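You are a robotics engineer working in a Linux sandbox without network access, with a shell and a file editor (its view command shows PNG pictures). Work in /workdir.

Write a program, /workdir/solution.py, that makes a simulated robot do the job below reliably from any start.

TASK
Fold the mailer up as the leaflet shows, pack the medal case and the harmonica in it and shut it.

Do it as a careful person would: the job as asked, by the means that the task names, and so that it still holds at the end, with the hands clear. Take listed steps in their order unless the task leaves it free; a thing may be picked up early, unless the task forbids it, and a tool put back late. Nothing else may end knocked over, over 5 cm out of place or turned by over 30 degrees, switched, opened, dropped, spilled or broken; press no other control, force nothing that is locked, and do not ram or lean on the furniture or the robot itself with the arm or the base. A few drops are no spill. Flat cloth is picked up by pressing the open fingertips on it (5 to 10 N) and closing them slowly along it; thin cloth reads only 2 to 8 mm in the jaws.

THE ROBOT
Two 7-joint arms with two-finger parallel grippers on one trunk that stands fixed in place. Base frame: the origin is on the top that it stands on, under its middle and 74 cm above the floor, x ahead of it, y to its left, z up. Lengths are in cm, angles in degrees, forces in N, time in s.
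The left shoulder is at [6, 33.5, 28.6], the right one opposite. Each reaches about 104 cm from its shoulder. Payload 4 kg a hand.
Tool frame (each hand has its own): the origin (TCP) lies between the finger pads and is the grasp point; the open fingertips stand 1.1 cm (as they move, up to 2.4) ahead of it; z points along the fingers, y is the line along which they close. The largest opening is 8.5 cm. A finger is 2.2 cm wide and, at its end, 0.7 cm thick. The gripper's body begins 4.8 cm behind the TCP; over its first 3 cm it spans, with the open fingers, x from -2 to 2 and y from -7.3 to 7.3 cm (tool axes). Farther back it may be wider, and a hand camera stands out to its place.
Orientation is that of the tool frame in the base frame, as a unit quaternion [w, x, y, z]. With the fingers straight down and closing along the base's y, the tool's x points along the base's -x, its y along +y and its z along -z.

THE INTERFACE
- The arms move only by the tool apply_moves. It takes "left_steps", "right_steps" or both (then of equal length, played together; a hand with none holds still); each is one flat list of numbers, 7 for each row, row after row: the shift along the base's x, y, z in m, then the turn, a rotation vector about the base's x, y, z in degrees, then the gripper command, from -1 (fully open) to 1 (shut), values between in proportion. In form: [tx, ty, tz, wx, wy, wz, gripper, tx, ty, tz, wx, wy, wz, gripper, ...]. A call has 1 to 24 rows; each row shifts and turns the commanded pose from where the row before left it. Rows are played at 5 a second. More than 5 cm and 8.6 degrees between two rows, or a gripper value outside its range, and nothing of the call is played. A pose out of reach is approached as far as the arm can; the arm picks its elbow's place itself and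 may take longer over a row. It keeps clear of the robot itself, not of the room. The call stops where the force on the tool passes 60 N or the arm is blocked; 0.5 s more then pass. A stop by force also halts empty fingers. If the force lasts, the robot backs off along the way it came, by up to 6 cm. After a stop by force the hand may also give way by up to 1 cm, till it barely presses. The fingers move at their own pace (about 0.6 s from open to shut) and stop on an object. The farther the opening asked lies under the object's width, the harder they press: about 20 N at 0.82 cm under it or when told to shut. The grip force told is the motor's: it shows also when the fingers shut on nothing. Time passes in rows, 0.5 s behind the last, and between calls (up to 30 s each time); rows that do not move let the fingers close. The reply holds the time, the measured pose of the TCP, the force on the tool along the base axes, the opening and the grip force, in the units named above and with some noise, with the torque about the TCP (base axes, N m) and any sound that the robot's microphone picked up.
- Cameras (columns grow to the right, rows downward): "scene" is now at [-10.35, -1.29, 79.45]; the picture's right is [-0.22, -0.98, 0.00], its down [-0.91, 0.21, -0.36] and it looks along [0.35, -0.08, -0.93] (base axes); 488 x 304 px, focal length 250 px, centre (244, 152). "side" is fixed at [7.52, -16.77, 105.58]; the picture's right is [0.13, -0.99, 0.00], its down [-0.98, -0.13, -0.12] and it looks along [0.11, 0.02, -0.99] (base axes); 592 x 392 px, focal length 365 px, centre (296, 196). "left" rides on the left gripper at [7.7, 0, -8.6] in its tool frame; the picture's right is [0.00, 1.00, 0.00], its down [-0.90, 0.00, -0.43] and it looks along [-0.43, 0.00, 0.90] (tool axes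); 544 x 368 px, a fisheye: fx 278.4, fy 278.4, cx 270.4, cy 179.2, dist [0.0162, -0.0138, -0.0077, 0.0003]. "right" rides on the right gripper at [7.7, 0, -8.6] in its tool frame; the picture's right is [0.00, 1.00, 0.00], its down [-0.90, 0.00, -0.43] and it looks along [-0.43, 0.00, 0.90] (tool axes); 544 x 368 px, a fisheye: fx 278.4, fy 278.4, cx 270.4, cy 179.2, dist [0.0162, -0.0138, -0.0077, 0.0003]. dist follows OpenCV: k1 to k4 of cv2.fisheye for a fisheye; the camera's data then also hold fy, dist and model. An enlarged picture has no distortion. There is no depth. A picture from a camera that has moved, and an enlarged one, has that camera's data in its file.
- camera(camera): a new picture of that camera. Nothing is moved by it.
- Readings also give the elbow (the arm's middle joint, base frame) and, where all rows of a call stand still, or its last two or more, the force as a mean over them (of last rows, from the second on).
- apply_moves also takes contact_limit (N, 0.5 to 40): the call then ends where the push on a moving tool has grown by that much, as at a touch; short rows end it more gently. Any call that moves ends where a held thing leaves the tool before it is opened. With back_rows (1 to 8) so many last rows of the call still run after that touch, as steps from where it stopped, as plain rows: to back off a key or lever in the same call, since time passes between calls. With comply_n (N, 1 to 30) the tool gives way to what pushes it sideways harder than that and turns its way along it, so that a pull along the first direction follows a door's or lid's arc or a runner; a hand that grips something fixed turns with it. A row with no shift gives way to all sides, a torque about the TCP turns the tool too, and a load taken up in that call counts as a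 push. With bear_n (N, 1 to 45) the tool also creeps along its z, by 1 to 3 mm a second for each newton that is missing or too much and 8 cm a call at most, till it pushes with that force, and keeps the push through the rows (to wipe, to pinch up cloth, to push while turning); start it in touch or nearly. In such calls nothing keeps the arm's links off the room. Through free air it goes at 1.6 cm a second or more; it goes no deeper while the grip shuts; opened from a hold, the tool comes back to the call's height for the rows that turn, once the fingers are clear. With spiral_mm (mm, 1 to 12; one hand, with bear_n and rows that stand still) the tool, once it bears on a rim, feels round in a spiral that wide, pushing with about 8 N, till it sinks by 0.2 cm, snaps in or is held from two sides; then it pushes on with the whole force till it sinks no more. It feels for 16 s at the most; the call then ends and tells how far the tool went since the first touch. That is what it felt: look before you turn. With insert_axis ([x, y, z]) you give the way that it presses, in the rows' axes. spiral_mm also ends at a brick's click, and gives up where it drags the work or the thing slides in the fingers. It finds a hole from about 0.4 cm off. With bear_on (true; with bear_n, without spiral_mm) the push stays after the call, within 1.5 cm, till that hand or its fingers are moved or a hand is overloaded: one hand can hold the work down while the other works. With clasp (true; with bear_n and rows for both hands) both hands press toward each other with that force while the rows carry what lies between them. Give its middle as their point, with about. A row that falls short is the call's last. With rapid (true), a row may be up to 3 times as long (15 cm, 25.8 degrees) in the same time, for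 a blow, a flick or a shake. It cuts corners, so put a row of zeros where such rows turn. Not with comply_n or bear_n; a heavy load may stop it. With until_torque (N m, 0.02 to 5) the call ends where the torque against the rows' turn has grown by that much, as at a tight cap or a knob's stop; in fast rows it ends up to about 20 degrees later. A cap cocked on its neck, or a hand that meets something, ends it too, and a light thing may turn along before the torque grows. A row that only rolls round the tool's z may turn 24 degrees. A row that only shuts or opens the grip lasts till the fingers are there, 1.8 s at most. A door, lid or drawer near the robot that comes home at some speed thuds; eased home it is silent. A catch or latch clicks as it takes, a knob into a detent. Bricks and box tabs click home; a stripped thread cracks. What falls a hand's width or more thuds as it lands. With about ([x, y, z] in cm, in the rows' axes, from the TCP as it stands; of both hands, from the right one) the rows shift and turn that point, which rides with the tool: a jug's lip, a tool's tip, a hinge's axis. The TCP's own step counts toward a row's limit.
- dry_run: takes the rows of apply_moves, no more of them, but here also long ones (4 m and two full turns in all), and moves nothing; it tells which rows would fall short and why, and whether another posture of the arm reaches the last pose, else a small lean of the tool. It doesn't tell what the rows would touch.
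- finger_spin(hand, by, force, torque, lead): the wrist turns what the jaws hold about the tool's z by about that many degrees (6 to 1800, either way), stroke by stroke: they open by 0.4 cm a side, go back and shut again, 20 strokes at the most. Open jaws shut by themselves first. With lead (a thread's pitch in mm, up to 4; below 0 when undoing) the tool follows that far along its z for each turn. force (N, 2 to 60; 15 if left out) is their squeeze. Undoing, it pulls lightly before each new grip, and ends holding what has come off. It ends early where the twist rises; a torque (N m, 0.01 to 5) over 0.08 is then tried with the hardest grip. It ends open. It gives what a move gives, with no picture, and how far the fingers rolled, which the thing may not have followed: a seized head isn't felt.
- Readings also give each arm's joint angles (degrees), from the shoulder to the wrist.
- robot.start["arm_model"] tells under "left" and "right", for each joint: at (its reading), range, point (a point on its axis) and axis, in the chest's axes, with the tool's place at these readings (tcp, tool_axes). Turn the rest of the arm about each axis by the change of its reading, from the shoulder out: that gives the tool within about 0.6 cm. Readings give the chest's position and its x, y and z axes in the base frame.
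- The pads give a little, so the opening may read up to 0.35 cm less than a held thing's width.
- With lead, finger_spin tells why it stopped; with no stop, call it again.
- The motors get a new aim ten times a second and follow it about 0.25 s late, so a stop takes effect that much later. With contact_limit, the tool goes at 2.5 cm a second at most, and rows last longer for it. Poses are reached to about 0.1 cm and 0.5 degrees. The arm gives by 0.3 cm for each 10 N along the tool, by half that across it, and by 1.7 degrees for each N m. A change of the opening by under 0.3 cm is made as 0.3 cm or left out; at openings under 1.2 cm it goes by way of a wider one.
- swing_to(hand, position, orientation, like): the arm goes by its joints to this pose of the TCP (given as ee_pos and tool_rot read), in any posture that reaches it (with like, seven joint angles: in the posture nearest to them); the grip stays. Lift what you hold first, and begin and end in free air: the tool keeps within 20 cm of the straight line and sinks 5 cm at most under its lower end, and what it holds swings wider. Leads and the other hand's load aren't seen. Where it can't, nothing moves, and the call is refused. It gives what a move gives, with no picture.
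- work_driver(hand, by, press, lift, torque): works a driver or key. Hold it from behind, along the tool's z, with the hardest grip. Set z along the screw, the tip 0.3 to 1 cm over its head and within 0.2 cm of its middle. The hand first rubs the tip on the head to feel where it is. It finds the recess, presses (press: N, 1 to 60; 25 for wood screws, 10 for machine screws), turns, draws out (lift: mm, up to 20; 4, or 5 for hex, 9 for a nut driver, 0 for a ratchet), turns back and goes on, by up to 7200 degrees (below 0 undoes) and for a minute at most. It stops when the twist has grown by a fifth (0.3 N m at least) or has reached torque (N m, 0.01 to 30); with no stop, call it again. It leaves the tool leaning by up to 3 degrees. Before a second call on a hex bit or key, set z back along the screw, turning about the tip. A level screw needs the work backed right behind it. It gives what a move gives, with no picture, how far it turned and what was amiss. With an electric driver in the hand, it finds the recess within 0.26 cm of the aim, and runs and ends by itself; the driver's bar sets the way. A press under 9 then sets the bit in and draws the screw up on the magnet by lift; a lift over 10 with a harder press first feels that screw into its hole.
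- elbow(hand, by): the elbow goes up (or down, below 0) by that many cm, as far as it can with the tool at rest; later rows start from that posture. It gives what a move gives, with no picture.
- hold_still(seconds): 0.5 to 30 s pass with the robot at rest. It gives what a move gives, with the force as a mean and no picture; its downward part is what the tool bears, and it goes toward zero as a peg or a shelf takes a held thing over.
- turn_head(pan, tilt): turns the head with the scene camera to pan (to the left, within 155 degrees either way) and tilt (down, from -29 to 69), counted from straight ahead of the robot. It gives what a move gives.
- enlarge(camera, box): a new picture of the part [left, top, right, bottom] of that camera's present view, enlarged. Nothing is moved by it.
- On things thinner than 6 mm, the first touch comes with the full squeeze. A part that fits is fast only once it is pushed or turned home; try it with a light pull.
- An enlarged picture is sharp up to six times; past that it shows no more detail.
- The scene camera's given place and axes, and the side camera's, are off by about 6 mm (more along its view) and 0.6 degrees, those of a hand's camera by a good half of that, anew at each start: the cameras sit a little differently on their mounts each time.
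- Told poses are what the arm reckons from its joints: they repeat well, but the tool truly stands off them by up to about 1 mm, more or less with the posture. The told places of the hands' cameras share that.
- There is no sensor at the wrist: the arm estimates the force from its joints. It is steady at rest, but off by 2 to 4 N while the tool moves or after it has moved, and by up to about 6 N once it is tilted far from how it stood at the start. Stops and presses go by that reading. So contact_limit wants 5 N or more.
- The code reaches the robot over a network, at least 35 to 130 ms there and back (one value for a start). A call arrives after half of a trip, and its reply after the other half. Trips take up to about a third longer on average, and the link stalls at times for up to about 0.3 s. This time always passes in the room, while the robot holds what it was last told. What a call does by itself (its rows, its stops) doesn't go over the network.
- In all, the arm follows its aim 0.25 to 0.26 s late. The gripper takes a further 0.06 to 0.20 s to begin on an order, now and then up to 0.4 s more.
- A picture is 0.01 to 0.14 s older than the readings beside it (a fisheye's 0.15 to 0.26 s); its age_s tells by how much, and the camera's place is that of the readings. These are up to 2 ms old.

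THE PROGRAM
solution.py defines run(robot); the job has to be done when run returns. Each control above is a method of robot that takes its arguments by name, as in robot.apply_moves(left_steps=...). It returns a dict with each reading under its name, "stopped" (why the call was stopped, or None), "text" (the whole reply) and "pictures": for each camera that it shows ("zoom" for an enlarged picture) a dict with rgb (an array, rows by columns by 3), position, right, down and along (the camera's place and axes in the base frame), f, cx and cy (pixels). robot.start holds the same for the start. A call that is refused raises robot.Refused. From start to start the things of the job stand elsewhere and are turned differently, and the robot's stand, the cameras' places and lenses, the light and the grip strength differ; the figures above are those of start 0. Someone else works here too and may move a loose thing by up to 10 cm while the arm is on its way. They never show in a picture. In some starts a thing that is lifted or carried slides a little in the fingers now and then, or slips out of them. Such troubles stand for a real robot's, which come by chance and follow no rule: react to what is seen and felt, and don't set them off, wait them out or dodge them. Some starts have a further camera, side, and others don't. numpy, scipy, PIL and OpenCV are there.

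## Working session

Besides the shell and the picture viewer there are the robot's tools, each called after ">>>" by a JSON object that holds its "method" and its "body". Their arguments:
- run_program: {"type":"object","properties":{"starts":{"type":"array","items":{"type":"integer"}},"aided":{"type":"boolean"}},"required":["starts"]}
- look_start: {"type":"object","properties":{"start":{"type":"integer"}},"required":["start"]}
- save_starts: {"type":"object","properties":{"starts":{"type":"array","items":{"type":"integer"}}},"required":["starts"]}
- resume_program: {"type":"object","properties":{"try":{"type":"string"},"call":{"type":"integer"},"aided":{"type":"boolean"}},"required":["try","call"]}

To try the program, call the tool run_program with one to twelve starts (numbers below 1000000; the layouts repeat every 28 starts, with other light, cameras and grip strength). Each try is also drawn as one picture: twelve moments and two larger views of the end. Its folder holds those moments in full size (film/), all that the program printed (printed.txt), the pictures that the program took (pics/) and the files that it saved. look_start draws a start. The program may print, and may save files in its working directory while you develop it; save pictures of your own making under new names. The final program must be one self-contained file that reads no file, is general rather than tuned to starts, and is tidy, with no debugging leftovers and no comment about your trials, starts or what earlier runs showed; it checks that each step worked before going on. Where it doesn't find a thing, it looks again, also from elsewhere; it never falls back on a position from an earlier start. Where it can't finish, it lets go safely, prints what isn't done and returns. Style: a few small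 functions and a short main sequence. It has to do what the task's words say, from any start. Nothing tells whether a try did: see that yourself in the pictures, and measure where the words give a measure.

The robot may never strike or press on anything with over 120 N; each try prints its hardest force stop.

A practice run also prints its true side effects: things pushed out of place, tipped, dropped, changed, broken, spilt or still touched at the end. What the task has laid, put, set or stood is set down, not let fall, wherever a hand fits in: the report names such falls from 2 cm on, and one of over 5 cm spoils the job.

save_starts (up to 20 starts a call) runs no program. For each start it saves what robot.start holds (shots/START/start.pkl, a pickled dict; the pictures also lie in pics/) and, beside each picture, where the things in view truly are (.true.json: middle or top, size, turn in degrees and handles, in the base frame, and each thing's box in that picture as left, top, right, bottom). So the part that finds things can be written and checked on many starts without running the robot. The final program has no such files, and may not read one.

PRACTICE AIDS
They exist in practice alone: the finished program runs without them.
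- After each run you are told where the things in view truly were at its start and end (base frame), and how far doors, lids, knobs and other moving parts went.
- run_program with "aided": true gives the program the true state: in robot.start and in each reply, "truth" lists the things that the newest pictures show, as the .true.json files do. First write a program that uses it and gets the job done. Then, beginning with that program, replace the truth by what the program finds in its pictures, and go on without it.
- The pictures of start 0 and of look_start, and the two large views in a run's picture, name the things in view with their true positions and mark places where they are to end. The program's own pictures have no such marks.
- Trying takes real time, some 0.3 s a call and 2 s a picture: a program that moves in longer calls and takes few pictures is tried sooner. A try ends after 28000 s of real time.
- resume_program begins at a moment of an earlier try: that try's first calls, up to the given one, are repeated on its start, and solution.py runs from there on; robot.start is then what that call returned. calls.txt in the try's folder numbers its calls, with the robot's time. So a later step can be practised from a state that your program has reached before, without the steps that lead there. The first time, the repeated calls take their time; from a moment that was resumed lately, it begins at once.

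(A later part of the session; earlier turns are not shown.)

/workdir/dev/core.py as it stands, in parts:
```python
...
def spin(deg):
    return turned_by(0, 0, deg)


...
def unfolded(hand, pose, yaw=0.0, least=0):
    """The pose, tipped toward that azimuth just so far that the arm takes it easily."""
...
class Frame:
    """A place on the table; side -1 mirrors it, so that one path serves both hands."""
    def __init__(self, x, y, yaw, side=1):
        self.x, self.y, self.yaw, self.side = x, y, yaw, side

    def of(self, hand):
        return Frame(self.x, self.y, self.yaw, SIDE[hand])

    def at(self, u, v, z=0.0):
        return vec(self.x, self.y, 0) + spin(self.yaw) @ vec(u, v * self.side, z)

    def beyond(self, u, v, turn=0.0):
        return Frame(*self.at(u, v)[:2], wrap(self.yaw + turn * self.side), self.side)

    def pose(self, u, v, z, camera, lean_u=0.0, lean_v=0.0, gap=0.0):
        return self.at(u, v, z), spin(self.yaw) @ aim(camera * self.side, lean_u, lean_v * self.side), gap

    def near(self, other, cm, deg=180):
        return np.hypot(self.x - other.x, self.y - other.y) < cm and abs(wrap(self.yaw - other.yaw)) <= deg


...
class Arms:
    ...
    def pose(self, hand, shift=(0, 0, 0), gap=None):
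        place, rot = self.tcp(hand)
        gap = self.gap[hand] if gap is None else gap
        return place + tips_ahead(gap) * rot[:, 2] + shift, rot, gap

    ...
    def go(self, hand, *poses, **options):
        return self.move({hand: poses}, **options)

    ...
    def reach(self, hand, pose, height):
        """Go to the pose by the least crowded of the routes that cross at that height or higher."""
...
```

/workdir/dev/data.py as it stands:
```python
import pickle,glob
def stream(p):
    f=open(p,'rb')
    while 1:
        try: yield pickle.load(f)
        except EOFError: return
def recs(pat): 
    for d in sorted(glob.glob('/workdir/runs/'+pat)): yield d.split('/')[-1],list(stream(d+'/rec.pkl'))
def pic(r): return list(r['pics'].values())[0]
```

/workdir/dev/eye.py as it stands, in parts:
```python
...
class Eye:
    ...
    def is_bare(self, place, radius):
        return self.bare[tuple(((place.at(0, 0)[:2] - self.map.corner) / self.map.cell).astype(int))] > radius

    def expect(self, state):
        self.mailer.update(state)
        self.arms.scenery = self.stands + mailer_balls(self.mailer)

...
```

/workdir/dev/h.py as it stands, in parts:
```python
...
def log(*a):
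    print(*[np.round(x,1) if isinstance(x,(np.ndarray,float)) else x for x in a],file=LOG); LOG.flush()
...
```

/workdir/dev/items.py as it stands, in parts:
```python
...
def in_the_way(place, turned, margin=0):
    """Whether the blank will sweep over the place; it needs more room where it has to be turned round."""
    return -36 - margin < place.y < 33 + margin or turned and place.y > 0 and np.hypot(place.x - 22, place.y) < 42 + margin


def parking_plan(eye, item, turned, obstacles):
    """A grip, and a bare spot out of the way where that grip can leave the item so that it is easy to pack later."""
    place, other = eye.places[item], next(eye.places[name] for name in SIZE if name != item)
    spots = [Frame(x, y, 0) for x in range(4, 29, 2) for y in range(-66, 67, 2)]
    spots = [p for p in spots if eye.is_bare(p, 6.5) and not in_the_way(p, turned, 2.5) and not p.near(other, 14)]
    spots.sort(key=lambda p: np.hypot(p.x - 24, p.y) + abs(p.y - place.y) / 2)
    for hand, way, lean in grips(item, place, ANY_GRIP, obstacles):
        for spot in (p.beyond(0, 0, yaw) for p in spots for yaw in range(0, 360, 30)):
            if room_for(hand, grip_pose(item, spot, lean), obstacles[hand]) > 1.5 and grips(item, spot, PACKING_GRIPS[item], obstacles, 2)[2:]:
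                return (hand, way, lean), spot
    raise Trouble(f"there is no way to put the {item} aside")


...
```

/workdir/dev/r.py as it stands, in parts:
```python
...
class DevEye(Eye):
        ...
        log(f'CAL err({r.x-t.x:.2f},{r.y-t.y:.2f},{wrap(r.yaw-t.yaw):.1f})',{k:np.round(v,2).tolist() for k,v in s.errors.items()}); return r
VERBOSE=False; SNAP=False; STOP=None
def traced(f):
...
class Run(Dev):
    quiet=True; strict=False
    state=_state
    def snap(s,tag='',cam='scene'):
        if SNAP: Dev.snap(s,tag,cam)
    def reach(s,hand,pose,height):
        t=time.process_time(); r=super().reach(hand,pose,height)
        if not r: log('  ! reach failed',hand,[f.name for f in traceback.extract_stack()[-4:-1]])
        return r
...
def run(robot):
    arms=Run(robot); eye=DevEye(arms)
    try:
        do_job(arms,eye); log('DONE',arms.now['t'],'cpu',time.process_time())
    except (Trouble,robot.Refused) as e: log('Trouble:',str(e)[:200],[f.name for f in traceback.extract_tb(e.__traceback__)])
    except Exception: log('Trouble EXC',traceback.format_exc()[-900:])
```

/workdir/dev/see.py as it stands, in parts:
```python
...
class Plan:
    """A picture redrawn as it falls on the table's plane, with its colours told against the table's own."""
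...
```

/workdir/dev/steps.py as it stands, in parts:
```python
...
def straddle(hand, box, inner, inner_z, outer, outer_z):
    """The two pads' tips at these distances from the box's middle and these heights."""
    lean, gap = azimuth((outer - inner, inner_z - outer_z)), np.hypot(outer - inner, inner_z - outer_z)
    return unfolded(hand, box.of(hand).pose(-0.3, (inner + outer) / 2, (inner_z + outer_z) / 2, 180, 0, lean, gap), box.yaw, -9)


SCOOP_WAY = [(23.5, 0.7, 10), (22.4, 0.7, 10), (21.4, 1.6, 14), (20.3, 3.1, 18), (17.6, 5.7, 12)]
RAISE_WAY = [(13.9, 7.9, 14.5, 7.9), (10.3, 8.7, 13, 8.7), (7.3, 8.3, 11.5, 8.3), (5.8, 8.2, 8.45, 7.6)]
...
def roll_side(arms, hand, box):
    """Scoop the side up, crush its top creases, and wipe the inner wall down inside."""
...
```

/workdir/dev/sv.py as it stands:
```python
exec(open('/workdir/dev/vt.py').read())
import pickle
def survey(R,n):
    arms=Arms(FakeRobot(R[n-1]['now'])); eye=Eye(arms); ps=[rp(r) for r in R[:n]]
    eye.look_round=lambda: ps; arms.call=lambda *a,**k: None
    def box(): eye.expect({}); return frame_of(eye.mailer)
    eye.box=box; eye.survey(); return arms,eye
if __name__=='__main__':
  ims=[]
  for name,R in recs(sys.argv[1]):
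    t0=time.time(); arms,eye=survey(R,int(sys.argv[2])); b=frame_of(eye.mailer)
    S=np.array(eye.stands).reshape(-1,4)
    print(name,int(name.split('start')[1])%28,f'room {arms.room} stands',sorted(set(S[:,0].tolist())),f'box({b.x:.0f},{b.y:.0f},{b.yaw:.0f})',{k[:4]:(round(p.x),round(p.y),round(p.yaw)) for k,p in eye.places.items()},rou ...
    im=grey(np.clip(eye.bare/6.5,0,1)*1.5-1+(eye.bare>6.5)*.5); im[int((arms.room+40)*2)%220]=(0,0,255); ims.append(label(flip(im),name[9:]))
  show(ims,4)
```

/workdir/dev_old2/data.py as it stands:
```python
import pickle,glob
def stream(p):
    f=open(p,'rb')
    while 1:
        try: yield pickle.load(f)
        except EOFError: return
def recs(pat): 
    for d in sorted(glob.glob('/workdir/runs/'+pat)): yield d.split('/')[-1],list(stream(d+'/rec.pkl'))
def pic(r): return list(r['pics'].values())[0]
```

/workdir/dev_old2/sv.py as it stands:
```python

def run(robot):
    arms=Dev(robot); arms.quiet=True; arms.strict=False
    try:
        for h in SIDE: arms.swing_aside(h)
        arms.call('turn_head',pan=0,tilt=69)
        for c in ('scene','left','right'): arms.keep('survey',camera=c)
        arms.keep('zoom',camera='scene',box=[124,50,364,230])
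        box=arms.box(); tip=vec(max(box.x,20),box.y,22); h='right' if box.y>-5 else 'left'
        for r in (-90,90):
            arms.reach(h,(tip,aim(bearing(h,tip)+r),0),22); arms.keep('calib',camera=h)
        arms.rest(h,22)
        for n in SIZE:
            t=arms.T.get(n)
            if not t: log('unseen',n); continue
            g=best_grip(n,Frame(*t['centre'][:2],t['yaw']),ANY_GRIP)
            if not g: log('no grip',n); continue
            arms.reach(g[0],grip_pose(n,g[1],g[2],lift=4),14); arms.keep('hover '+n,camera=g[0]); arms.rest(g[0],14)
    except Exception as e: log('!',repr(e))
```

```bash
cd /workdir && python - <<'EOF'
p='dev/items.py'; s=open(p).read()
s=s.replace('''    return -36 - margin < place.y < 33 + margin or turned and place.y > 0 and np.hypot(place.x - 22, place.y) < 42 + margin
''','''    ends = place.at(-4.5, 0), place.at(4.5, 0)
    return any(-35 - margin < y < 32 + margin or turned and y > 0 and np.hypot(x - 22, y) < 39 + margin for x, y, _ in ends)
''')
s=s.replace('''    spots = [p for p in spots if eye.is_bare(p, 6.5) and not in_the_way(p, turned, 2.5) and not p.near(other, 14)]
''','''    spots = [p.beyond(0, 0, yaw) for p in spots if eye.is_bare(p, 6.5) and not p.near(other, 14) for yaw in range(0, 360, 30)]
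''')
s=s.replace('''        for spot in (p.beyond(0, 0, yaw) for p in spots for yaw in range(0, 360, 30)):
''','''        for spot in (p for p in spots if not in_the_way(p, turned, 2)):
''')
open(p,'w').write(s)
EOF
python dev/pk.py | paste - - - | sed 's/  */ /g'; dev/mk model see eye items steps lid main r
```

```text
6 room 37.5 st[] box(24,20,145)	 meda (8,-11,44) -> left way-136 lean0 spot(16,58,0) then left 8 n4 0.7s	 harm (1,56,82) stays left lean8
9 room 42.5 st[43.5] box(13,-1,-10)	 meda (18,30,5) -> left way5 lean28 spot(16,52,30) then left 12 n3 1.5s	 harm (17,-35,106) -> left way-98 lean-40 spot(4,60,0) then left 0 n22 2.3s
11 room 43.0 st[44.0] box(14,-12,7)	 meda (11,16,145) -> right way145 lean-8 spot(28,-40,-150) then right 8 n4 2.9s	 harm (5,-48,44) stays right lean28
13 room 37.0 st[38.0] box(3,-16,8)	 meda (16,9,24) -> left way24 lean-4 spot(14,58,-180) then left 8 n4 2.0s	 harm (18,-37,108) -> right way108 lean-32 spot(16,-50,60) then right 20 n3 0.6s
17 room 36.5 st[] box(23,5,-154)	 meda (8,-23,17) -> right way-163 lean-40 spot(28,-40,-150) then right 8 n4 0.4s	 harm (25,40,98) -> right way98 lean-20 spot(14,-48,150) then right 20 n3 1.8s
18 room 35.5 st[] box(21,26,-161)	 meda (15,-7,168) -> right way-12 lean0 spot(16,-58,0) then right 8 n4 1.0s	 harm (16,59,149) stays left lean0
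22 room 20.0 st[] box(6,17,-178)	 meda (13,-18,23) -> right way23 lean24 spot(12,-52,-60) then right 12 n3 3.2s	 harm (0,53,175) stays left lean20
24 room 34.5 st[] box(19,17,157)	 meda (27,-13,122) -> right way122 lean0 spot(16,-58,0) then right 8 n4 0.7s	 harm (16,59,141) stays left lean0
26 room 36.0 st[-16.0] box(17,-6,153)	 meda (19,-50,2) stays right lean16	 harm (17,27,37) -> right way25 lean12 spot(26,-38,0) then right 12 n5 1.7s
088_start391 the harmonica is not seen	2 room 37.5 st[] box(11,-15,9)	 meda (23,13,62) -> left way62 lean0 spot(16,58,0) then left 8 n4 0.8s
 harm (21,-47,130) stays right lean12	4 room 37.0 st[] box(21,22,165)	 meda (20,-15,160) -> left way160 lean0 spot(12,60,0) then left 8 n8 0.9s
 harm (25,53,154) stays left lean0	19 room 37.5 st[] box(20,-1,153)	 meda (16,-40,58) -> right way34 lean36 spot(28,-42,0) then right 8 n4 0.4s
 harm (28,41,156) stays left lean-8		
```

>>> {"method": "run_program", "body": {"starts": [19], "aided": true}}

```text
start 19: the program ran to its end; ended at 208 s after 91 calls; force stops 0; side effects: kb box front is still touched; picture: runs/090_start19/film.png
truly, at the start (base frame, cm): mailer middle [20.2, -0.4, 0.2], turned 63.0 degrees; medal case middle [16.4, -39.7, 1.0], turned -122.0 degrees; mailer inside top [19.9, -0.2, 0.3], turned 63.0 degrees; harmonica middle [28.0, 41.8, 1.0], turned 156.0 degrees; mailer right front ear middle [33.2, 5.8, 0.2], turned to -0.0 degrees (shut 90.0, open 0.0); mailer right inner wall middle [29.1, 16.8, 0.2], turned to 0.0 degrees (shut 90.0, open 0.0); mailer right wall top middle [27.5, 13.8, 0.2], turned to 0.0 degrees (shut 90.0, open 0.0); mailer right outer wall middle [25.9, 10.7, 0.2], turned to -0.0 degrees (shut 90.0, open 0.0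); mailer front wall middle [28.0, -4.4, 0.2], turned to 0.0 degrees (shut 90.0, open 0.0); mailer right back ear middle [17.8, 13.8, 0.2], turned to 0.0 degrees (shut 90.0, open 0.0); fan vane middle [-1.5, -78.7, 3.0], turned -90.0 degrees; fan vane middle [-1.5, -66.3, 3.0], turned 90.0 degrees; mailer back wall middle [12.4, 3.6, 0.2], turned to -0.0 degrees (shut 90.0, open 0.0); mailer right lid wing middle [9.5, 16.9, 0.2], turned to 0.0 degrees (shut 90.0, open 0.0)
truly, at the end (base frame, cm): mailer middle [20.2, -0.7, 0.2], turned 63.0 degrees; medal case middle [28.5, -42.0, 1.0], turned -179.0 degrees; mailer inside top [19.8, -0.5, 0.3], turned 63.0 degrees; harmonica middle [28.0, 41.8, 1.0], turned 156.0 degrees; mailer front wall middle [25.2, -3.2, 3.3], turned to 89.8 degrees (shut 90.0, open 0.0); mailer left front ear middle [20.0, -13.5, 3.2], turned to -0.0 degrees (shut 90.0, open 0.0); mailer left outer wall middle [14.5, -11.8, 0.2], turned to 0.7 degrees (shut 90.0, open 0.0); mailer left wall top middle [12.9, -14.9, 0.2], turned to 0.0 degrees (shut 90.0, open 0.0); mailer left inner wall middle [11.4, -18.0, 0.3], turned to 0.0 degrees (shut 90.0, open 0.0); mailer back wall middle [12.3, 3.3, 0.2], turned to 0.1 degrees (shut 90.0, open 0.0); mailer left back ear middle [7.2, -7.0, 0.2], turned to 0.7 degrees (shut 90.0, open 0.0); mailer right front ear middle [30.4, 7.0, 3.2], turned to 0.0 degrees (shut 90.0, open 0.0); mailer right outer wall middle [25.8, 10.5, 0.2], turned to 0.1 degrees (shut 90.0, open 0.0); mailer right wall top middle [27.4, 13.6, 0.2], turned to 0.0 degrees (shut 90.0, open 0.0); mailer right back ear middle [17.6, 13.5, 0.2], turned to 0.1 degrees (shut 90.0, open 0.0); mailer lid middle [4.6, 7.3, 0.2],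 turned to 0.0 degrees (shut 90.0, open 0.0)
truly, parts that move: mailer right front ear turns from 90 (shut) to 0 (open) degrees: -0 at the start, -0 to -0 on the way, 0 at the end; mailer right inner wall turns from 90 (shut) to 0 (open) degrees: 0 at the start, 0 to 0 on the way, -0 at the end; mailer right wall top turns from 90 (shut) to 0 (open) degrees: 0 at the start, 0 to 0 on the way, 0 at the end; mailer right outer wall turns from 90 (shut) to 0 (open) degrees: -0 at the start, -0 to 0.1 on the way, 0.1 at the end; mailer front wall turns from 90 (shut) to 0 (open) degrees: 0 at the start, 0 to 89.8 on the way, 89.8 at the end; mailer right back ear turns from 90 (shut) to 0 (open) degrees: 0 at the start, 0 to 0.1 on the way, 0.1 at the end; mailer back wall turns from 90 (shut) to 0 (open) degrees: -0 at the start, -0 to 0.1 on the way, 0.1 at the end; mailer right lid wing turns from 90 (shut) to 0 (open) degrees: 0 at the start, 0 to 0 on the way, 0 at the end
```

```bash
cd /workdir && dev/lg | cut -c1-260
```

```text
#3 t15 clear_arms box=(20.2,-0.4,153.0,0) meda=(16.4,-39.7,1.0,-122.0,0) harm=(28.0,41.8,1.0,156.0,0)
#18 t44 FIND meda (16.2,-39.8,58) err(-0.15,-0.12,0.5) z1.0 tilt0
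#18 t44 FIND harm (28.4,41.5,153) err(0.38,-0.35,-3.4) z1.0 tilt0
room 37.5 stands 0
#24 t63 SEES right True meda (16.2,-40.0,58) err(-0.21,-0.27,0.5) z1.0 tilt0
#38 t82 SEES right True meda (28.1,-42.3,0) err(-0.38,-0.27,-1.0) z1.0 tilt0
#42 t88 packing_grip meda=(28.5,-42.0,1.0,-179.0,0)
#42 t88 packing_grip 
#44 t88 drag_to 
CAL err(0.09,-0.01,0.0) {'scene': [-0.52, 0.09, 1.28, -0.26], 'left': [0.08, 0.12, 0.56, 0.12], 'right': [0.05, -0.13, 0.27, 0.0]}
#90 t204 EYE bring_by_front_wall x1 (20.2,-0.6,153.3) err(0.01,0.07,0.3) front=91/90
Trouble EXC Traceback (most recent call last):
  File "solution.py", line 1378, in run
    do_job(arms,eye); log('DONE',arms.now['t'],'cpu',time.process_time())
    ~~~~~~^^^^^^^^^^
  File "solution.py", line 1315, in do_job
    bring_by_front_wall(arms, eye, Frame(x, 3, 15))
    ~~~~~~~~~~~~~~~~~~~^^^^^^^^^^^^^^^^^^^^^^^^^^^^
  File "solution.py", line 1357, in g
    r=f(*a,**k)
  File "solution.py", line 1210, in bring_by_front_wall
    stations = [own_side(eye.box())] + [Frame(max(work.x + 0.5, 20), 5.65, 90, f.side)] * (abs(f.yaw) > 90)
                                       ~~~~~~~~~~~~~~~~~~~~~~~~~~~~~~~~~~~~~~~~~~~~~~~~~^~~~~~~~~~~~~~~~~~~
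TypeError: can't multiply sequence by non-int of type 'numpy.bool'
```

```bash
cd /workdir && sed -i 's/        self.x, self.y, self.yaw, self.side = x, y, yaw, side/        self.x, self.y, self.yaw, self.side = float(x), float(y), float(yaw), side/' dev/core.py && dev/mk model see eye items steps lid main r
```

```text
(no output)
```

>>> {"method": "run_program", "body": {"starts": [19], "aided": true}}

```text
start 19: the program ran to its end; ended at 820 s after 326 calls; force stops 6, the hardest at 74 N; side effects: kb box is still touched; kb box flap is still touched; kb box right side is still touched; kb box right inner is still touched; picture: runs/091_start19/film.png
truly, at the start (base frame, cm): mailer middle [20.2, -0.4, 0.2], turned 63.0 degrees; medal case middle [16.4, -39.7, 1.0], turned -122.0 degrees; mailer inside top [19.9, -0.2, 0.3], turned 63.0 degrees; harmonica middle [28.0, 41.8, 1.0], turned 156.0 degrees; mailer right front ear middle [33.2, 5.8, 0.2], turned to -0.0 degrees (shut 90.0, open 0.0); mailer right inner wall middle [29.1, 16.8, 0.2], turned to 0.0 degrees (shut 90.0, open 0.0); mailer right wall top middle [27.5, 13.8, 0.2], turned to 0.0 degrees (shut 90.0, open 0.0); mailer right outer wall middle [25.9, 10.7, 0.2], turned to -0.0 degrees (shut 90.0, open 0.0); mailer front wall middle [28.0, -4.4, 0.2], turned to 0.0 degrees (shut 90.0, open 0.0); mailer right back ear middle [17.8, 13.8, 0.2], turned to 0.0 degrees (shut 90.0, open 0.0); fan vane middle [-1.5, -78.7, 3.0], turned -90.0 degrees; fan vane middle [-1.5, -66.3, 3.0], turned 90.0 degrees; mailer back wall middle [12.4, 3.6, 0.2], turned to -0.0 degrees (shut 90.0, open 0.0); mailer right lid wing middle [9.5, 16.9, 0.2], turned to 0.0 degrees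 (shut 90.0, open 0.0)
truly, at the end (base frame, cm): mailer middle [21.0, -2.7, 0.2], turned -105.0 degrees; medal case middle [28.0, -44.2, 1.0], turned 89.0 degrees; mailer inside top [21.4, -2.8, 0.3], turned -105.0 degrees; harmonica middle [28.0, 41.8, 1.0], turned 156.0 degrees; mailer right front ear middle [15.7, -10.7, 3.2], turned to 89.5 degrees (shut 90.0, open 0.0); mailer right outer wall middle [18.7, -11.8, 3.3], turned to 89.7 degrees (shut 90.0, open 0.0); mailer right inner wall middle [18.9, -11.1, 3.4], turned to 94.0 degrees (shut 90.0, open 0.0); mailer right wall top middle [18.8, -11.5, 6.5], turned to 86.5 degrees (shut 90.0, open 0.0); mailer right back ear middle [21.8, -12.2, 3.2], turned to 89.5 degrees (shut 90.0, open 0.0); mailer left lid wing middle [28.4, 6.2, 11.9], turned to -1.4 degrees (shut 90.0, open 0.0); mailer left front ear middle [20.2, 8.1, 3.2], turned to 58.7 degrees (shut 90.0, open 0.0); mailer left back ear middle [26.5, 5.7, 3.2], turned to 78.1 degrees (shut 90.0, open 0.0); mailer front wall middle [15.6, -1.3, 3.3], turned to 90.3 degrees (shut 90.0, open 0.0); mailer left inner wall middle [25.1, 13.1, 3.8], turned to 82.7 degrees (shut 90.0, open 0.0); mailer lid middle [25.7, -3.9, 11.9], turned to 8.3 degrees (shut 90.0, open 0.0); mailer left outer wall middle [24.2, 9.4, 0.4], turned to 4.6 degrees (shut 90.0, open 0.0)
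truly, parts that move: mailer right front ear turns from 90 (shut) to 0 (open) degrees: -0 at the start, -21.4 to 155.7 on the way, 89.5 at the end; mailer right inner wall turns from 90 (shut) to 0 (open) degrees: 0 at the start, 0 to 108.2 on the way, 94 at the end; mailer right wall top turns from 90 (shut) to 0 (open) degrees: 0 at the start, -2.3 to 97.6 on the way, 86.5 at the end; mailer right outer wall turns from 90 (shut) to 0 (open) degrees: -0 at the start, -0.2 to 90.5 on the way, 89.7 at the end; mailer front wall turns from 90 (shut) to 0 (open) degrees: 0 at the start, 0 to 145.7 on the way, 90.3 at the end; mailer right back ear turns from 90 (shut) to 0 (open) degrees: 0 at the start, -22.6 to 159 on the way, 89.5 at the end; mailer back wall turns from 90 (shut) to 0 (open) degrees: -0 at the start, -0 to 145.9 on the way, 90.7 at the end; mailer right lid wing turns from 90 (shut) to 0 (open) degrees: 0 at the start, -0.3 to 0 on the way, -0.2 at the end
```

```bash
cd /workdir && dev/lg | tail -n +10 | cut -c1-260
```

```text
CAL err(0.10,0.01,0.0) {'scene': [-0.53, 0.08, 1.39, -0.26], 'left': [0.07, 0.12, 0.6, 0.12], 'right': [0.06, -0.12, 0.26, 0.0]}
#91 t205 EYE bring_by_front_wall x1 (20.3,-0.6,153.0) err(0.00,0.05,0.0) front=90/90
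#99 t234 EYE bring_by_front_wall x1 (22.5,3.6,16.5) err(0.06,-0.03,0.5) front=46/46
#100 t234 bring_by_front_wall FW=46 box=(22.4,3.6,16.0,0)
#116 t286 EYE raise_walls x1 (22.7,3.6,15.7) err(-0.01,-0.07,0.7) front=86/87
#129 t334 EYE raise_walls x1 (22.8,3.8,16.2) err(0.16,0.07,0.2) front=84/85 back=92/88
#135 t349 raise_walls BW=88 FW=85 LBE=-9 LFE=-9 D=13 RBE=-9 RFE=-9 RIW=1 RWT=-1 TF=1 box=(22.6,3.7,16.0,0)
#155 t409 EYE build_side x1 (22.7,3.7,16.3) err(0.08,0.01,0.3) front=85/85 back=88/88 right back ear=97/94
#168 t453 EYE build_side x1 (22.8,3.7,16.1) err(0.09,0.04,0.1) front=85/87 back=88/87 right front ear=94/91
#181 t491 EYE build_side x1 (22.8,3.9,16.4) err(0.16,0.09,0.4) front=85/87 back=88/87 right inner=22/26
#207 t=541 r[25.0, -4.8, 1.1] F[-3, 0, 14] g0.9 j64,32,2,134,35,10,99 sw0 e16,-14,64 heard: click, click
#216 t558 build_side FW=88 LFE=-8 LWT=1 D=10 RBE=90 RFE=90 RIW=99 ROW=90 RWT=80 box=(22.6,3.8,16.0,0)
#233 t594 hold_wall RWT=82 box=(21.2,-2.9,-15.0,1) rF[3,-2,25]g0.9
#246 t640 EYE! build_side x1 (21.4,-2.6,-14.5) err(0.30,0.07,0.5) front=86/88 back=92/91 left back ear=95/92
#247 t640 EYE! build_side x1 (21.4,-2.6,-14.6) err(0.30,0.07,0.4) front=86/88 back=92/91
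#259 t684 EYE build_side x1 (21.4,-2.6,-14.5) err(0.23,0.07,0.5) front=89/91 back=92/91 left front ear=93/89
#272 t720 EYE build_side x1 (21.3,-2.9,-14.7) err(0.22,0.11,0.3) front=89/91 back=92/91 left inner=17/20
#290 t=753 l[23.2, 6.0, 6.2] F[1, 3, 8] g2.3 j57,23,-11,133,32,24,98 sw6 e15,20,67 stopped in row 4 (left hand): the force on the tool passed its limit at 65 N (the readings are from after the stop); the
#316 t=802 l[23.4, 5.2, 5.0] F[3, -1, 10] g0.4 j56,24,-11,135,39,18,92 sw6 e16,19,67 stopped in row 15 (left hand): the force on the tool passed its limit at 74 N (the readings are from after the stop); th
#317 t=804 l[23.4, 4.8, 4.9] F[-1, -1, 9] g0.0 j58,24,-9,135,42,16,89 sw5 e16,19,67 stopped in row 6 (left hand): the force on the tool passed its limit at 69 N (the readings are from after the stop); the
#318 t=806 l[23.7, 4.8, 4.5] F[-1, 1, 6] g0.0 j58,25,-8,135,43,16,88 sw5 e16,18,67 stopped in row 7 (left hand): the force on the tool passed its limit at 60 N (the readings are from after the stop); the
#319 t=808 l[23.7, 4.9, 4.4] F[-2, 1, 4] g0.0 j61,25,-6,135,45,16,85 sw4 e15,18,67 stopped in row 7 (left hand): the force on the tool passed its limit at 67 N (the readings are from after the stop); the
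#320 t=810 l[23.8, 4.8, 4.3] F[-2, 2, 2] g0.0 j62,26,-6,136,47,15,83 sw3 e15,17,67 stopped in row 6 (left hand): the force on the tool passed its limit at 69 N (the readings are from after the stop); the
Trouble: the left side's tabs do not click home ['run', 'do_job', 'g', 'build_sides', 'g', 'build_side', 'tries']
```

```bash
cd /workdir && dev/lg | head -9 | cut -c1-200; sed -n 270,300p runs/091_start19/calls.txt | cut -c1-150; ls runs/091_start19/ runs/091_start19/film; diff <(sed -n '/^def straddle/,/^def side_grip/p' dev_old2/steps.py) <(sed -n '/^def straddle/,/^def side_grip/p' dev/steps.py)
```

```text
#3 t15 clear_arms box=(20.2,-0.4,153.0,0) meda=(16.4,-39.7,1.0,-122.0,0) harm=(28.0,41.8,1.0,156.0,0)
#19 t45 FIND meda (16.4,-40.0,58) err(0.00,-0.25,0.0) z1.0 tilt0
#19 t45 FIND harm (28.4,41.5,154) err(0.41,-0.35,-1.5) z1.0 tilt0
room 37.5 stands 0
#25 t65 SEES right True meda (16.5,-39.7,58) err(0.13,0.00,0.0) z1.0 tilt0
#39 t88 SEES right True meda (28.0,-44.5,90) err(0.00,-0.32,1.0) z1.0 tilt0
#43 t95 packing_grip meda=(28.0,-44.2,1.0,89.0,0)
#43 t95 packing_grip 
#45 t95 drag_to 
270 716.3 s elbow
271 720.3 s apply_moves
272 720.4 s enlarge
273 722.8 s enlarge
274 728.8 s apply_moves
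275 729.6 s elbow
276 733.1 s apply_moves
277 738.3 s apply_moves
278 739.0 s apply_moves
279 740.1 s apply_moves
280 741.5 s apply_moves
281 742.3 s apply_moves
282 743.1 s apply_moves
283 743.9 s apply_moves
284 745.1 s apply_moves
285 746.9 s apply_moves
286 748.1 s apply_moves
287 749.6 s apply_moves
288 750.8 s apply_moves
289 751.9 s apply_moves
290 753.4 s apply_moves
291 756.6 s apply_moves
292 757.6 s apply_moves
293 758.4 s apply_moves
294 763.9 s apply_moves
295 764.7 s apply_moves
296 765.4 s apply_moves
297 766.2 s apply_moves
298 767.0 s apply_moves
299 768.2 s apply_moves
300 769.9 s apply_moves
runs/091_start19/:
calls.txt
film
film.png
log.txt
paths.pkl
pics
printed.txt
rec.pkl
solution.py

runs/091_start19/film:
00_0s.png
01_36s.png
02_80s.png
03_97s.png
04_143s.png
05_208s.png
06_279s.png
07_395s.png
08_550s.png
09_596s.png
10_704s.png
11_820s.png
```

```bash
cd /workdir && python - <<'EOF'
p='dev/r.py'; s=open(p).read()
s=s.replace('''    state=_state
''','''    state=_state; eye=None
    def call(s,name,**k):
        e=s.eye
        if e:
            if not getattr(s,'static',0) and hasattr(e,'bare'): s.static=1; pickle.dump(('static',dict(wide=e.wide,map=e.map.__dict__,bare=e.bare)),STATE)
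            pickle.dump((s.n,dict(mailer=dict(e.mailer),errors=dict(e.errors),places={k:(p.x,p.y,p.yaw) for k,p in e.places.items()},stands=e.stands,room=s.room,gap=dict(s.gap),sent=dict(s.sent),T=dict(s.T))),STATE); STATE.flush()
        return super().call(name,**k)
''')
s=s.replace("VERBOSE=False;","STATE=open('state.pkl','wb'); RESUME=None; VERBOSE=False;")
s=s.replace('''    arms=Run(robot); eye=DevEye(arms)
    try:
        do_job(arms,eye);''','''    arms=Run(robot); eye=arms.eye=DevEye(arms)
    if RESUME:
        S={}; f=open(f'/workdir/runs/{RESUME[0]}/state.pkl','rb')
        while f.peek(1): k,v=pickle.load(f); S[k]=v
        d=S[min(RESUME[1],max(k for k in S if k!='static'))]; eye.mailer,eye.errors,eye.stands,arms.room,arms.gap,arms.sent=[d[k] for k in('mailer','errors','stands','room','gap','sent')]
        arms.T={**d['T'],**arms.T}; eye.places={k:Frame(*v) for k,v in d['places'].items()}; arms.n=RESUME[1]; eye.expect({})
        eye.wide,eye.bare=S['static']['wide'],S['static']['bare']; eye.map=Plan.__new__(Plan); eye.map.__dict__=S['static']['map']
    try:
        do_job(arms,eye);''')
open(p,'w').write(s)
EOF
cat > dev/x.py <<'EOF'

SNAP=True
def do_job(arms,eye):
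    arms.snap('start'); arms.gap={'left':4,'right':0}
    b=Frame(21.3,-2.9,-14.7)
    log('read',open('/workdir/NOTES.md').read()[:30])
    roll_side(arms,'left',b)
EOF
python - <<'EOF'
import sys; sys.path.insert(0,'/workdir/dev')
from data import *
n,R=next(recs('091*')); r=[r for r in R if r['n']==273][0]; print(r['mailer'],r['T']['mailer'])
EOF
dev/mk model see eye items steps lid main r x
```

```text
{'x': 21.32399999999999, 'y': -2.888, 'yaw': np.float64(-14.719999999999999), 'size': 1.0, 'front': np.float64(88.89000000000003), 'back': np.float64(91.83), 'lid': 9, 'left front ear': np.float64(92.61), 'left back ear': np.float64(95.07), 'right front ear': np.float64(94.5), 'right back ear': np.float64(96.92999999999999), 'right inner': 90, 'right outer': 90, 'right top': 90, 'left inner': np.float64(17.25)} {'name': 'mailer', 'centre': [21.1, -2.9, 0.2], 'size': [18.6, 11.3, 0.3], 'yaw': -105.0, 'tilt': 0, 'foot_top_z': [0.0, 0.3]}
```

>>> {"method": "resume_program", "body": {"try": "091_start19", "call": 273, "aided": true}}

```text
start 19: the program ran to its end; ended at 755 s after 24 calls; force stops 0; side effects: kb box is still touched; kb box right side is still touched; kb box right inner is still touched; picture: runs/092_start19/film.png
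truly, at the start (base frame, cm): mailer middle [20.2, -0.4, 0.2], turned 63.0 degrees; medal case middle [16.4, -39.7, 1.0], turned -122.0 degrees; mailer inside top [19.9, -0.2, 0.3], turned 63.0 degrees; harmonica middle [28.0, 41.8, 1.0], turned 156.0 degrees; mailer right front ear middle [33.2, 5.8, 0.2], turned to -0.0 degrees (shut 90.0, open 0.0); mailer right inner wall middle [29.1, 16.8, 0.2], turned to 0.0 degrees (shut 90.0, open 0.0); mailer right wall top middle [27.5, 13.8, 0.2], turned to 0.0 degrees (shut 90.0, open 0.0); mailer right outer wall middle [25.9, 10.7, 0.2], turned to -0.0 degrees (shut 90.0, open 0.0); mailer front wall middle [28.0, -4.4, 0.2], turned to 0.0 degrees (shut 90.0, open 0.0); mailer right back ear middle [17.8, 13.8, 0.2], turned to 0.0 degrees (shut 90.0, open 0.0); fan vane middle [-1.5, -78.7, 3.0], turned -90.0 degrees; fan vane middle [-1.5, -66.3, 3.0], turned 90.0 degrees; mailer back wall middle [12.4, 3.6, 0.2], turned to -0.0 degrees (shut 90.0, open 0.0); mailer right lid wing middle [9.5, 16.9, 0.2], turned to 0.0 degrees (shut 90.0, open 0.0)
truly, at the end (base frame, cm): mailer middle [21.2, -2.9, 0.2], turned -105.0 degrees; medal case middle [28.0, -44.2, 1.0], turned 89.0 degrees; mailer inside top [21.5, -3.0, 0.3], turned -105.0 degrees; harmonica middle [28.0, 41.8, 1.0], turned 156.0 degrees; mailer right front ear middle [15.8, -10.8, 3.1], turned to 89.5 degrees (shut 90.0, open 0.0); mailer right outer wall middle [18.7, -11.9, 3.3], turned to 89.6 degrees (shut 90.0, open 0.0); mailer right inner wall middle [18.9, -11.3, 3.4], turned to 92.5 degrees (shut 90.0, open 0.0); mailer left front ear middle [20.5, 6.7, 3.1], turned to 88.8 degrees (shut 90.0, open 0.0); mailer left back ear middle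 [26.5, 4.9, 3.2], turned to 91.7 degrees (shut 90.0, open 0.0); mailer left outer wall middle [24.3, 9.1, 1.0], turned to 15.1 degrees (shut 90.0, open 0.0); mailer right wall top middle [18.8, -11.6, 6.5], turned to 88.0 degrees (shut 90.0, open 0.0); mailer right back ear middle [21.9, -12.4, 3.2], turned to 89.5 degrees (shut 90.0, open 0.0); mailer left wall top middle [25.2, 12.4, 1.9], turned to -0.5 degrees (shut 90.0, open 0.0); mailer left inner wall middle [25.6, 14.0, 4.8], turned to 49.5 degrees (shut 90.0, open 0.0); mailer front wall middle [15.7, -1.4, 3.3], turned to 90.9 degrees (shut 90.0, open 0.0); mailer left lid wing middle [28.5, 6.1, 11.9], turned to -1.2 degrees (shut 90.0, open 0.0)
truly, parts that move: mailer right front ear turns from 90 (shut) to 0 (open) degrees: -0 at the start, -21.4 to 155.7 on the way, 89.5 at the end; mailer right inner wall turns from 90 (shut) to 0 (open) degrees: 0 at the start, 0 to 108.2 on the way, 92.5 at the end; mailer right wall top turns from 90 (shut) to 0 (open) degrees: 0 at the start, -2.3 to 97.6 on the way, 88 at the end; mailer right outer wall turns from 90 (shut) to 0 (open) degrees: -0 at the start, -0.2 to 90.5 on the way, 89.6 at the end; mailer front wall turns from 90 (shut) to 0 (open) degrees: 0 at the start, 0 to 145.7 on the way, 90.9 at the end; mailer right back ear turns from 90 (shut) to 0 (open) degrees: 0 at the start, -22.6 to 159 on the way, 89.5 at the end; mailer back wall turns from 90 (shut) to 0 (open) degrees: -0 at the start, -0 to 145.9 on the way, 90.1 at the end; mailer right lid wing turns from 90 (shut) to 0 (open) degrees: 0 at the start, -0.3 to 0 on the way, -0.2 at the end
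```

```bash
cd /workdir && dev/lg | cut -c1-260
```

```text
#1 t723 start BW=91 FW=91 LBE=92 LFE=89 D=9 RBE=90 RFE=90 RIW=92 ROW=90 RWT=89 box=(21.1,-2.9,-15.0,0) meda=(28.0,-44.2,1.0,89.0,0) harm=(28.0,41.8,1.0,156.0,0)
read # Notes (dev only)
Deadline 03
#6 t736 up LIW=103 LDW=-1 LOW=41 LWT=11 RWT=88 lF[0,1,3]g2.8
#13 t742 part BW=90 LIW=50 LOW=15
#20 t750 part LWT=0
#24 t755 part box=(21.2,-2.9,-15.0,0)
DONE 755.0 cpu 1.3
```

```bash
cd /workdir; grep -h -E " (p1|p3|p4|up|part|pinched|seated) " runs/081_start19/log.txt runs/08[2-7]_start*/log.txt | cut -c1-150 | head -70
```

```text
#60 t90 pinched FW=89 box=(20.0,-0.4,152.0,0) rF[-1,5,2]g0.3
#161 t323 p1 RIW=42 RWT=4 box=(22.7,3.8,16.0,0) rF[4,-16,15]g4.3
#164 t330 p3 RIW=56 ROW=1 RWT=13
#166 t331 p4 FW=86 RIW=25 RWT=1
#177 t354 up RIW=62 ROW=90 RWT=12
#179 t357 part RFE=93 RIW=46 RWT=66 rF[1,-1,7]g2.6
#181 t362 part RBE=89 RFE=89 RIW=57 ROW=88 RWT=88 rF[1,2,6]g1.8
#201 t378 seated RIW=97 RWT=83
#261 t507 p1 LIW=38 LWT=8 box=(21.3,-3.2,-15.0,0) lF[2,12,13]g4.2
#264 t513 p3 LIW=48 LOW=6 LWT=13 lF[2,4,0]g4.0
#266 t515 p4 LIW=21 LOW=1 LWT=1 RIW=89
#277 t537 up LIW=64 LDW=-2 LOW=90 LWT=10 box=(21.3,-3.1,-15.0,0) lF[-1,2,3]g2.8
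#279 t539 part LIW=49 LWT=66 box=(21.4,-3.1,-15.0,0) lF[2,0,7]g2.5
#281 t544 part LBE=92 LFE=93 LIW=62 LOW=88 LWT=83 lF[0,0,7]g1.8
#301 t561 seated LIW=96 LWT=83
#99 t140 pinched FW=86 rF[0,2,1]g0.5
#199 t380 p1 RIW=43 RWT=5 box=(22.8,4.1,16.0,0) rF[3,-13,13]g4.4
#202 t387 p3 RIW=57 ROW=2 RWT=12
#204 t389 p4 RIW=26 ROW=1 RWT=1
#215 t412 up RIW=62 ROW=90 RWT=12
#217 t415 part RIW=52 RWT=62 rF[0,-2,4]g2.7
#222 t437 part FW=85 RBE=93 RIW=50 RWT=91 rF[0,0,4]g1.8
#242 t456 seated 
```

```bash
cd /workdir && cat > dev/x.py <<'EOF'

SNAP=True
def do_job(arms,eye):
    arms.gap={'left':4,'right':0}; hand='left'
    box=Frame(21.3,-2.9,-14.7)
    scoop = [unfolded(hand, box.of(hand).pose(-0.3, v, z, 180, 0, lean), box.yaw, -9) for v, z, lean in SCOOP_WAY]
    arms.reach(hand, scoop[0], 5); arms.last=[hand]; arms.snap('start')
    way=scoop+[straddle(hand, box, *p) for p in RAISE_WAY]
    for a,b in zip(way,way[1:]):
        for k in(.5,1):
            p=(a[0]+k*(b[0]-a[0]),b[1] if k==1 else Rotation.from_matrix([a[1],b[1]]).mean().as_matrix(),a[2]+k*(b[2]-a[2]))
            arms.go(hand,p,step=1,go_on=True); q=spin(-box.yaw)@(arms.pose(hand)[0]-box.at(0,0)); arms.snap(f'{np.round(q,1)} F{np.round(spin(-box.yaw)@arms.now["left_wrist_force"])}')
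EOF
dev/mk model see eye items steps lid main r x
```

```text
(no output)
```

>>> {"method": "resume_program", "body": {"try": "091_start19", "call": 273, "aided": true}}

```text
start 19: the program ran to its end; ended at 748 s after 36 calls; force stops 0; side effects: kb box is still touched; kb box right side is still touched; kb box right inner is still touched; picture: runs/093_start19/film.png
truly, at the start (base frame, cm): mailer middle [20.2, -0.4, 0.2], turned 63.0 degrees; medal case middle [16.4, -39.7, 1.0], turned -122.0 degrees; mailer inside top [19.9, -0.2, 0.3], turned 63.0 degrees; harmonica middle [28.0, 41.8, 1.0], turned 156.0 degrees; mailer right front ear middle [33.2, 5.8, 0.2], turned to -0.0 degrees (shut 90.0, open 0.0); mailer right inner wall middle [29.1, 16.8, 0.2], turned to 0.0 degrees (shut 90.0, open 0.0); mailer right wall top middle [27.5, 13.8, 0.2], turned to 0.0 degrees (shut 90.0, open 0.0); mailer right outer wall middle [25.9, 10.7, 0.2], turned to -0.0 degrees (shut 90.0, open 0.0); mailer front wall middle [28.0, -4.4, 0.2], turned to 0.0 degrees (shut 90.0, open 0.0); mailer right back ear middle [17.8, 13.8, 0.2], turned to 0.0 degrees (shut 90.0, open 0.0); fan vane middle [-1.5, -78.7, 3.0], turned -90.0 degrees; fan vane middle [-1.5, -66.3, 3.0], turned 90.0 degrees; mailer back wall middle [12.4, 3.6, 0.2], turned to -0.0 degrees (shut 90.0, open 0.0); mailer right lid wing middle [9.5, 16.9, 0.2], turned to 0.0 degrees (shut 90.0, open 0.0)
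truly, at the end (base frame, cm): mailer middle [21.1, -2.9, 0.2], turned -105.0 degrees; medal case middle [28.0, -44.2, 1.0], turned 89.0 degrees; mailer inside top [21.5, -3.0, 0.3], turned -105.0 degrees; harmonica middle [28.0, 41.8, 1.0], turned 156.0 degrees; mailer right front ear middle [15.8, -10.8, 3.1], turned to 89.5 degrees (shut 90.0, open 0.0); mailer right outer wall middle [18.7, -12.0, 3.3], turned to 89.6 degrees (shut 90.0, open 0.0); mailer right inner wall middle [18.9, -11.3, 3.4], turned to 92.4 degrees (shut 90.0, open 0.0); mailer right wall top middle [18.8, -11.6, 6.5], turned to 88.1 degrees (shut 90.0, open 0.0); mailer left lid wing middle [28.4, 6.0, 11.9], turned to -1.5 degrees (shut 90.0, open 0.0); mailer left front ear middle [20.5, 6.6, 3.1], turned to 88.8 degrees (shut 90.0, open 0.0); mailer left back ear middle [26.4, 4.9, 3.2], turned to 91.7 degrees (shut 90.0, open 0.0); mailer lid middle [25.7, -4.1, 11.9], turned to 9.2 degrees (shut 90.0, open 0.0); mailer front wall middle [15.7, -1.5, 3.3], turned to 90.9 degrees (shut 90.0, open 0.0); mailer left outer wall middle [24.3, 9.1, 1.0], turned to 14.9 degrees (shut 90.0, open 0.0); mailer left inner wall middle [25.6, 13.9, 4.7], turned to 49.4 degrees (shut 90.0, open 0.0); mailer right lid wing middle [23.0, -14.3, 11.9], turned to -0.2 degrees (shut 90.0, open 0.0)
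truly, parts that move: mailer right front ear turns from 90 (shut) to 0 (open) degrees: -0 at the start, -0 to 89.9 on the way, 89.5 at the end; mailer right inner wall turns from 90 (shut) to 0 (open) degrees: 0 at the start, 0 to 92.4 on the way, 92.4 at the end; mailer right wall top turns from 90 (shut) to 0 (open) degrees: 0 at the start, 0 to 88.6 on the way, 88.1 at the end; mailer right outer wall turns from 90 (shut) to 0 (open) degrees: -0 at the start, -0 to 90.4 on the way, 89.6 at the end; mailer front wall turns from 90 (shut) to 0 (open) degrees: 0 at the start, 0 to 91 on the way, 90.9 at the end; mailer right back ear turns from 90 (shut) to 0 (open) degrees: 0 at the start, 0 to 0 on the way, 0 at the end; mailer back wall turns from 90 (shut) to 0 (open) degrees: -0 at the start, -0 to 90.7 on the way, 90.7 at the end; mailer right lid wing turns from 90 (shut) to 0 (open) degrees: 0 at the start, -0.2 to 0 on the way, -0.2 at the end
```

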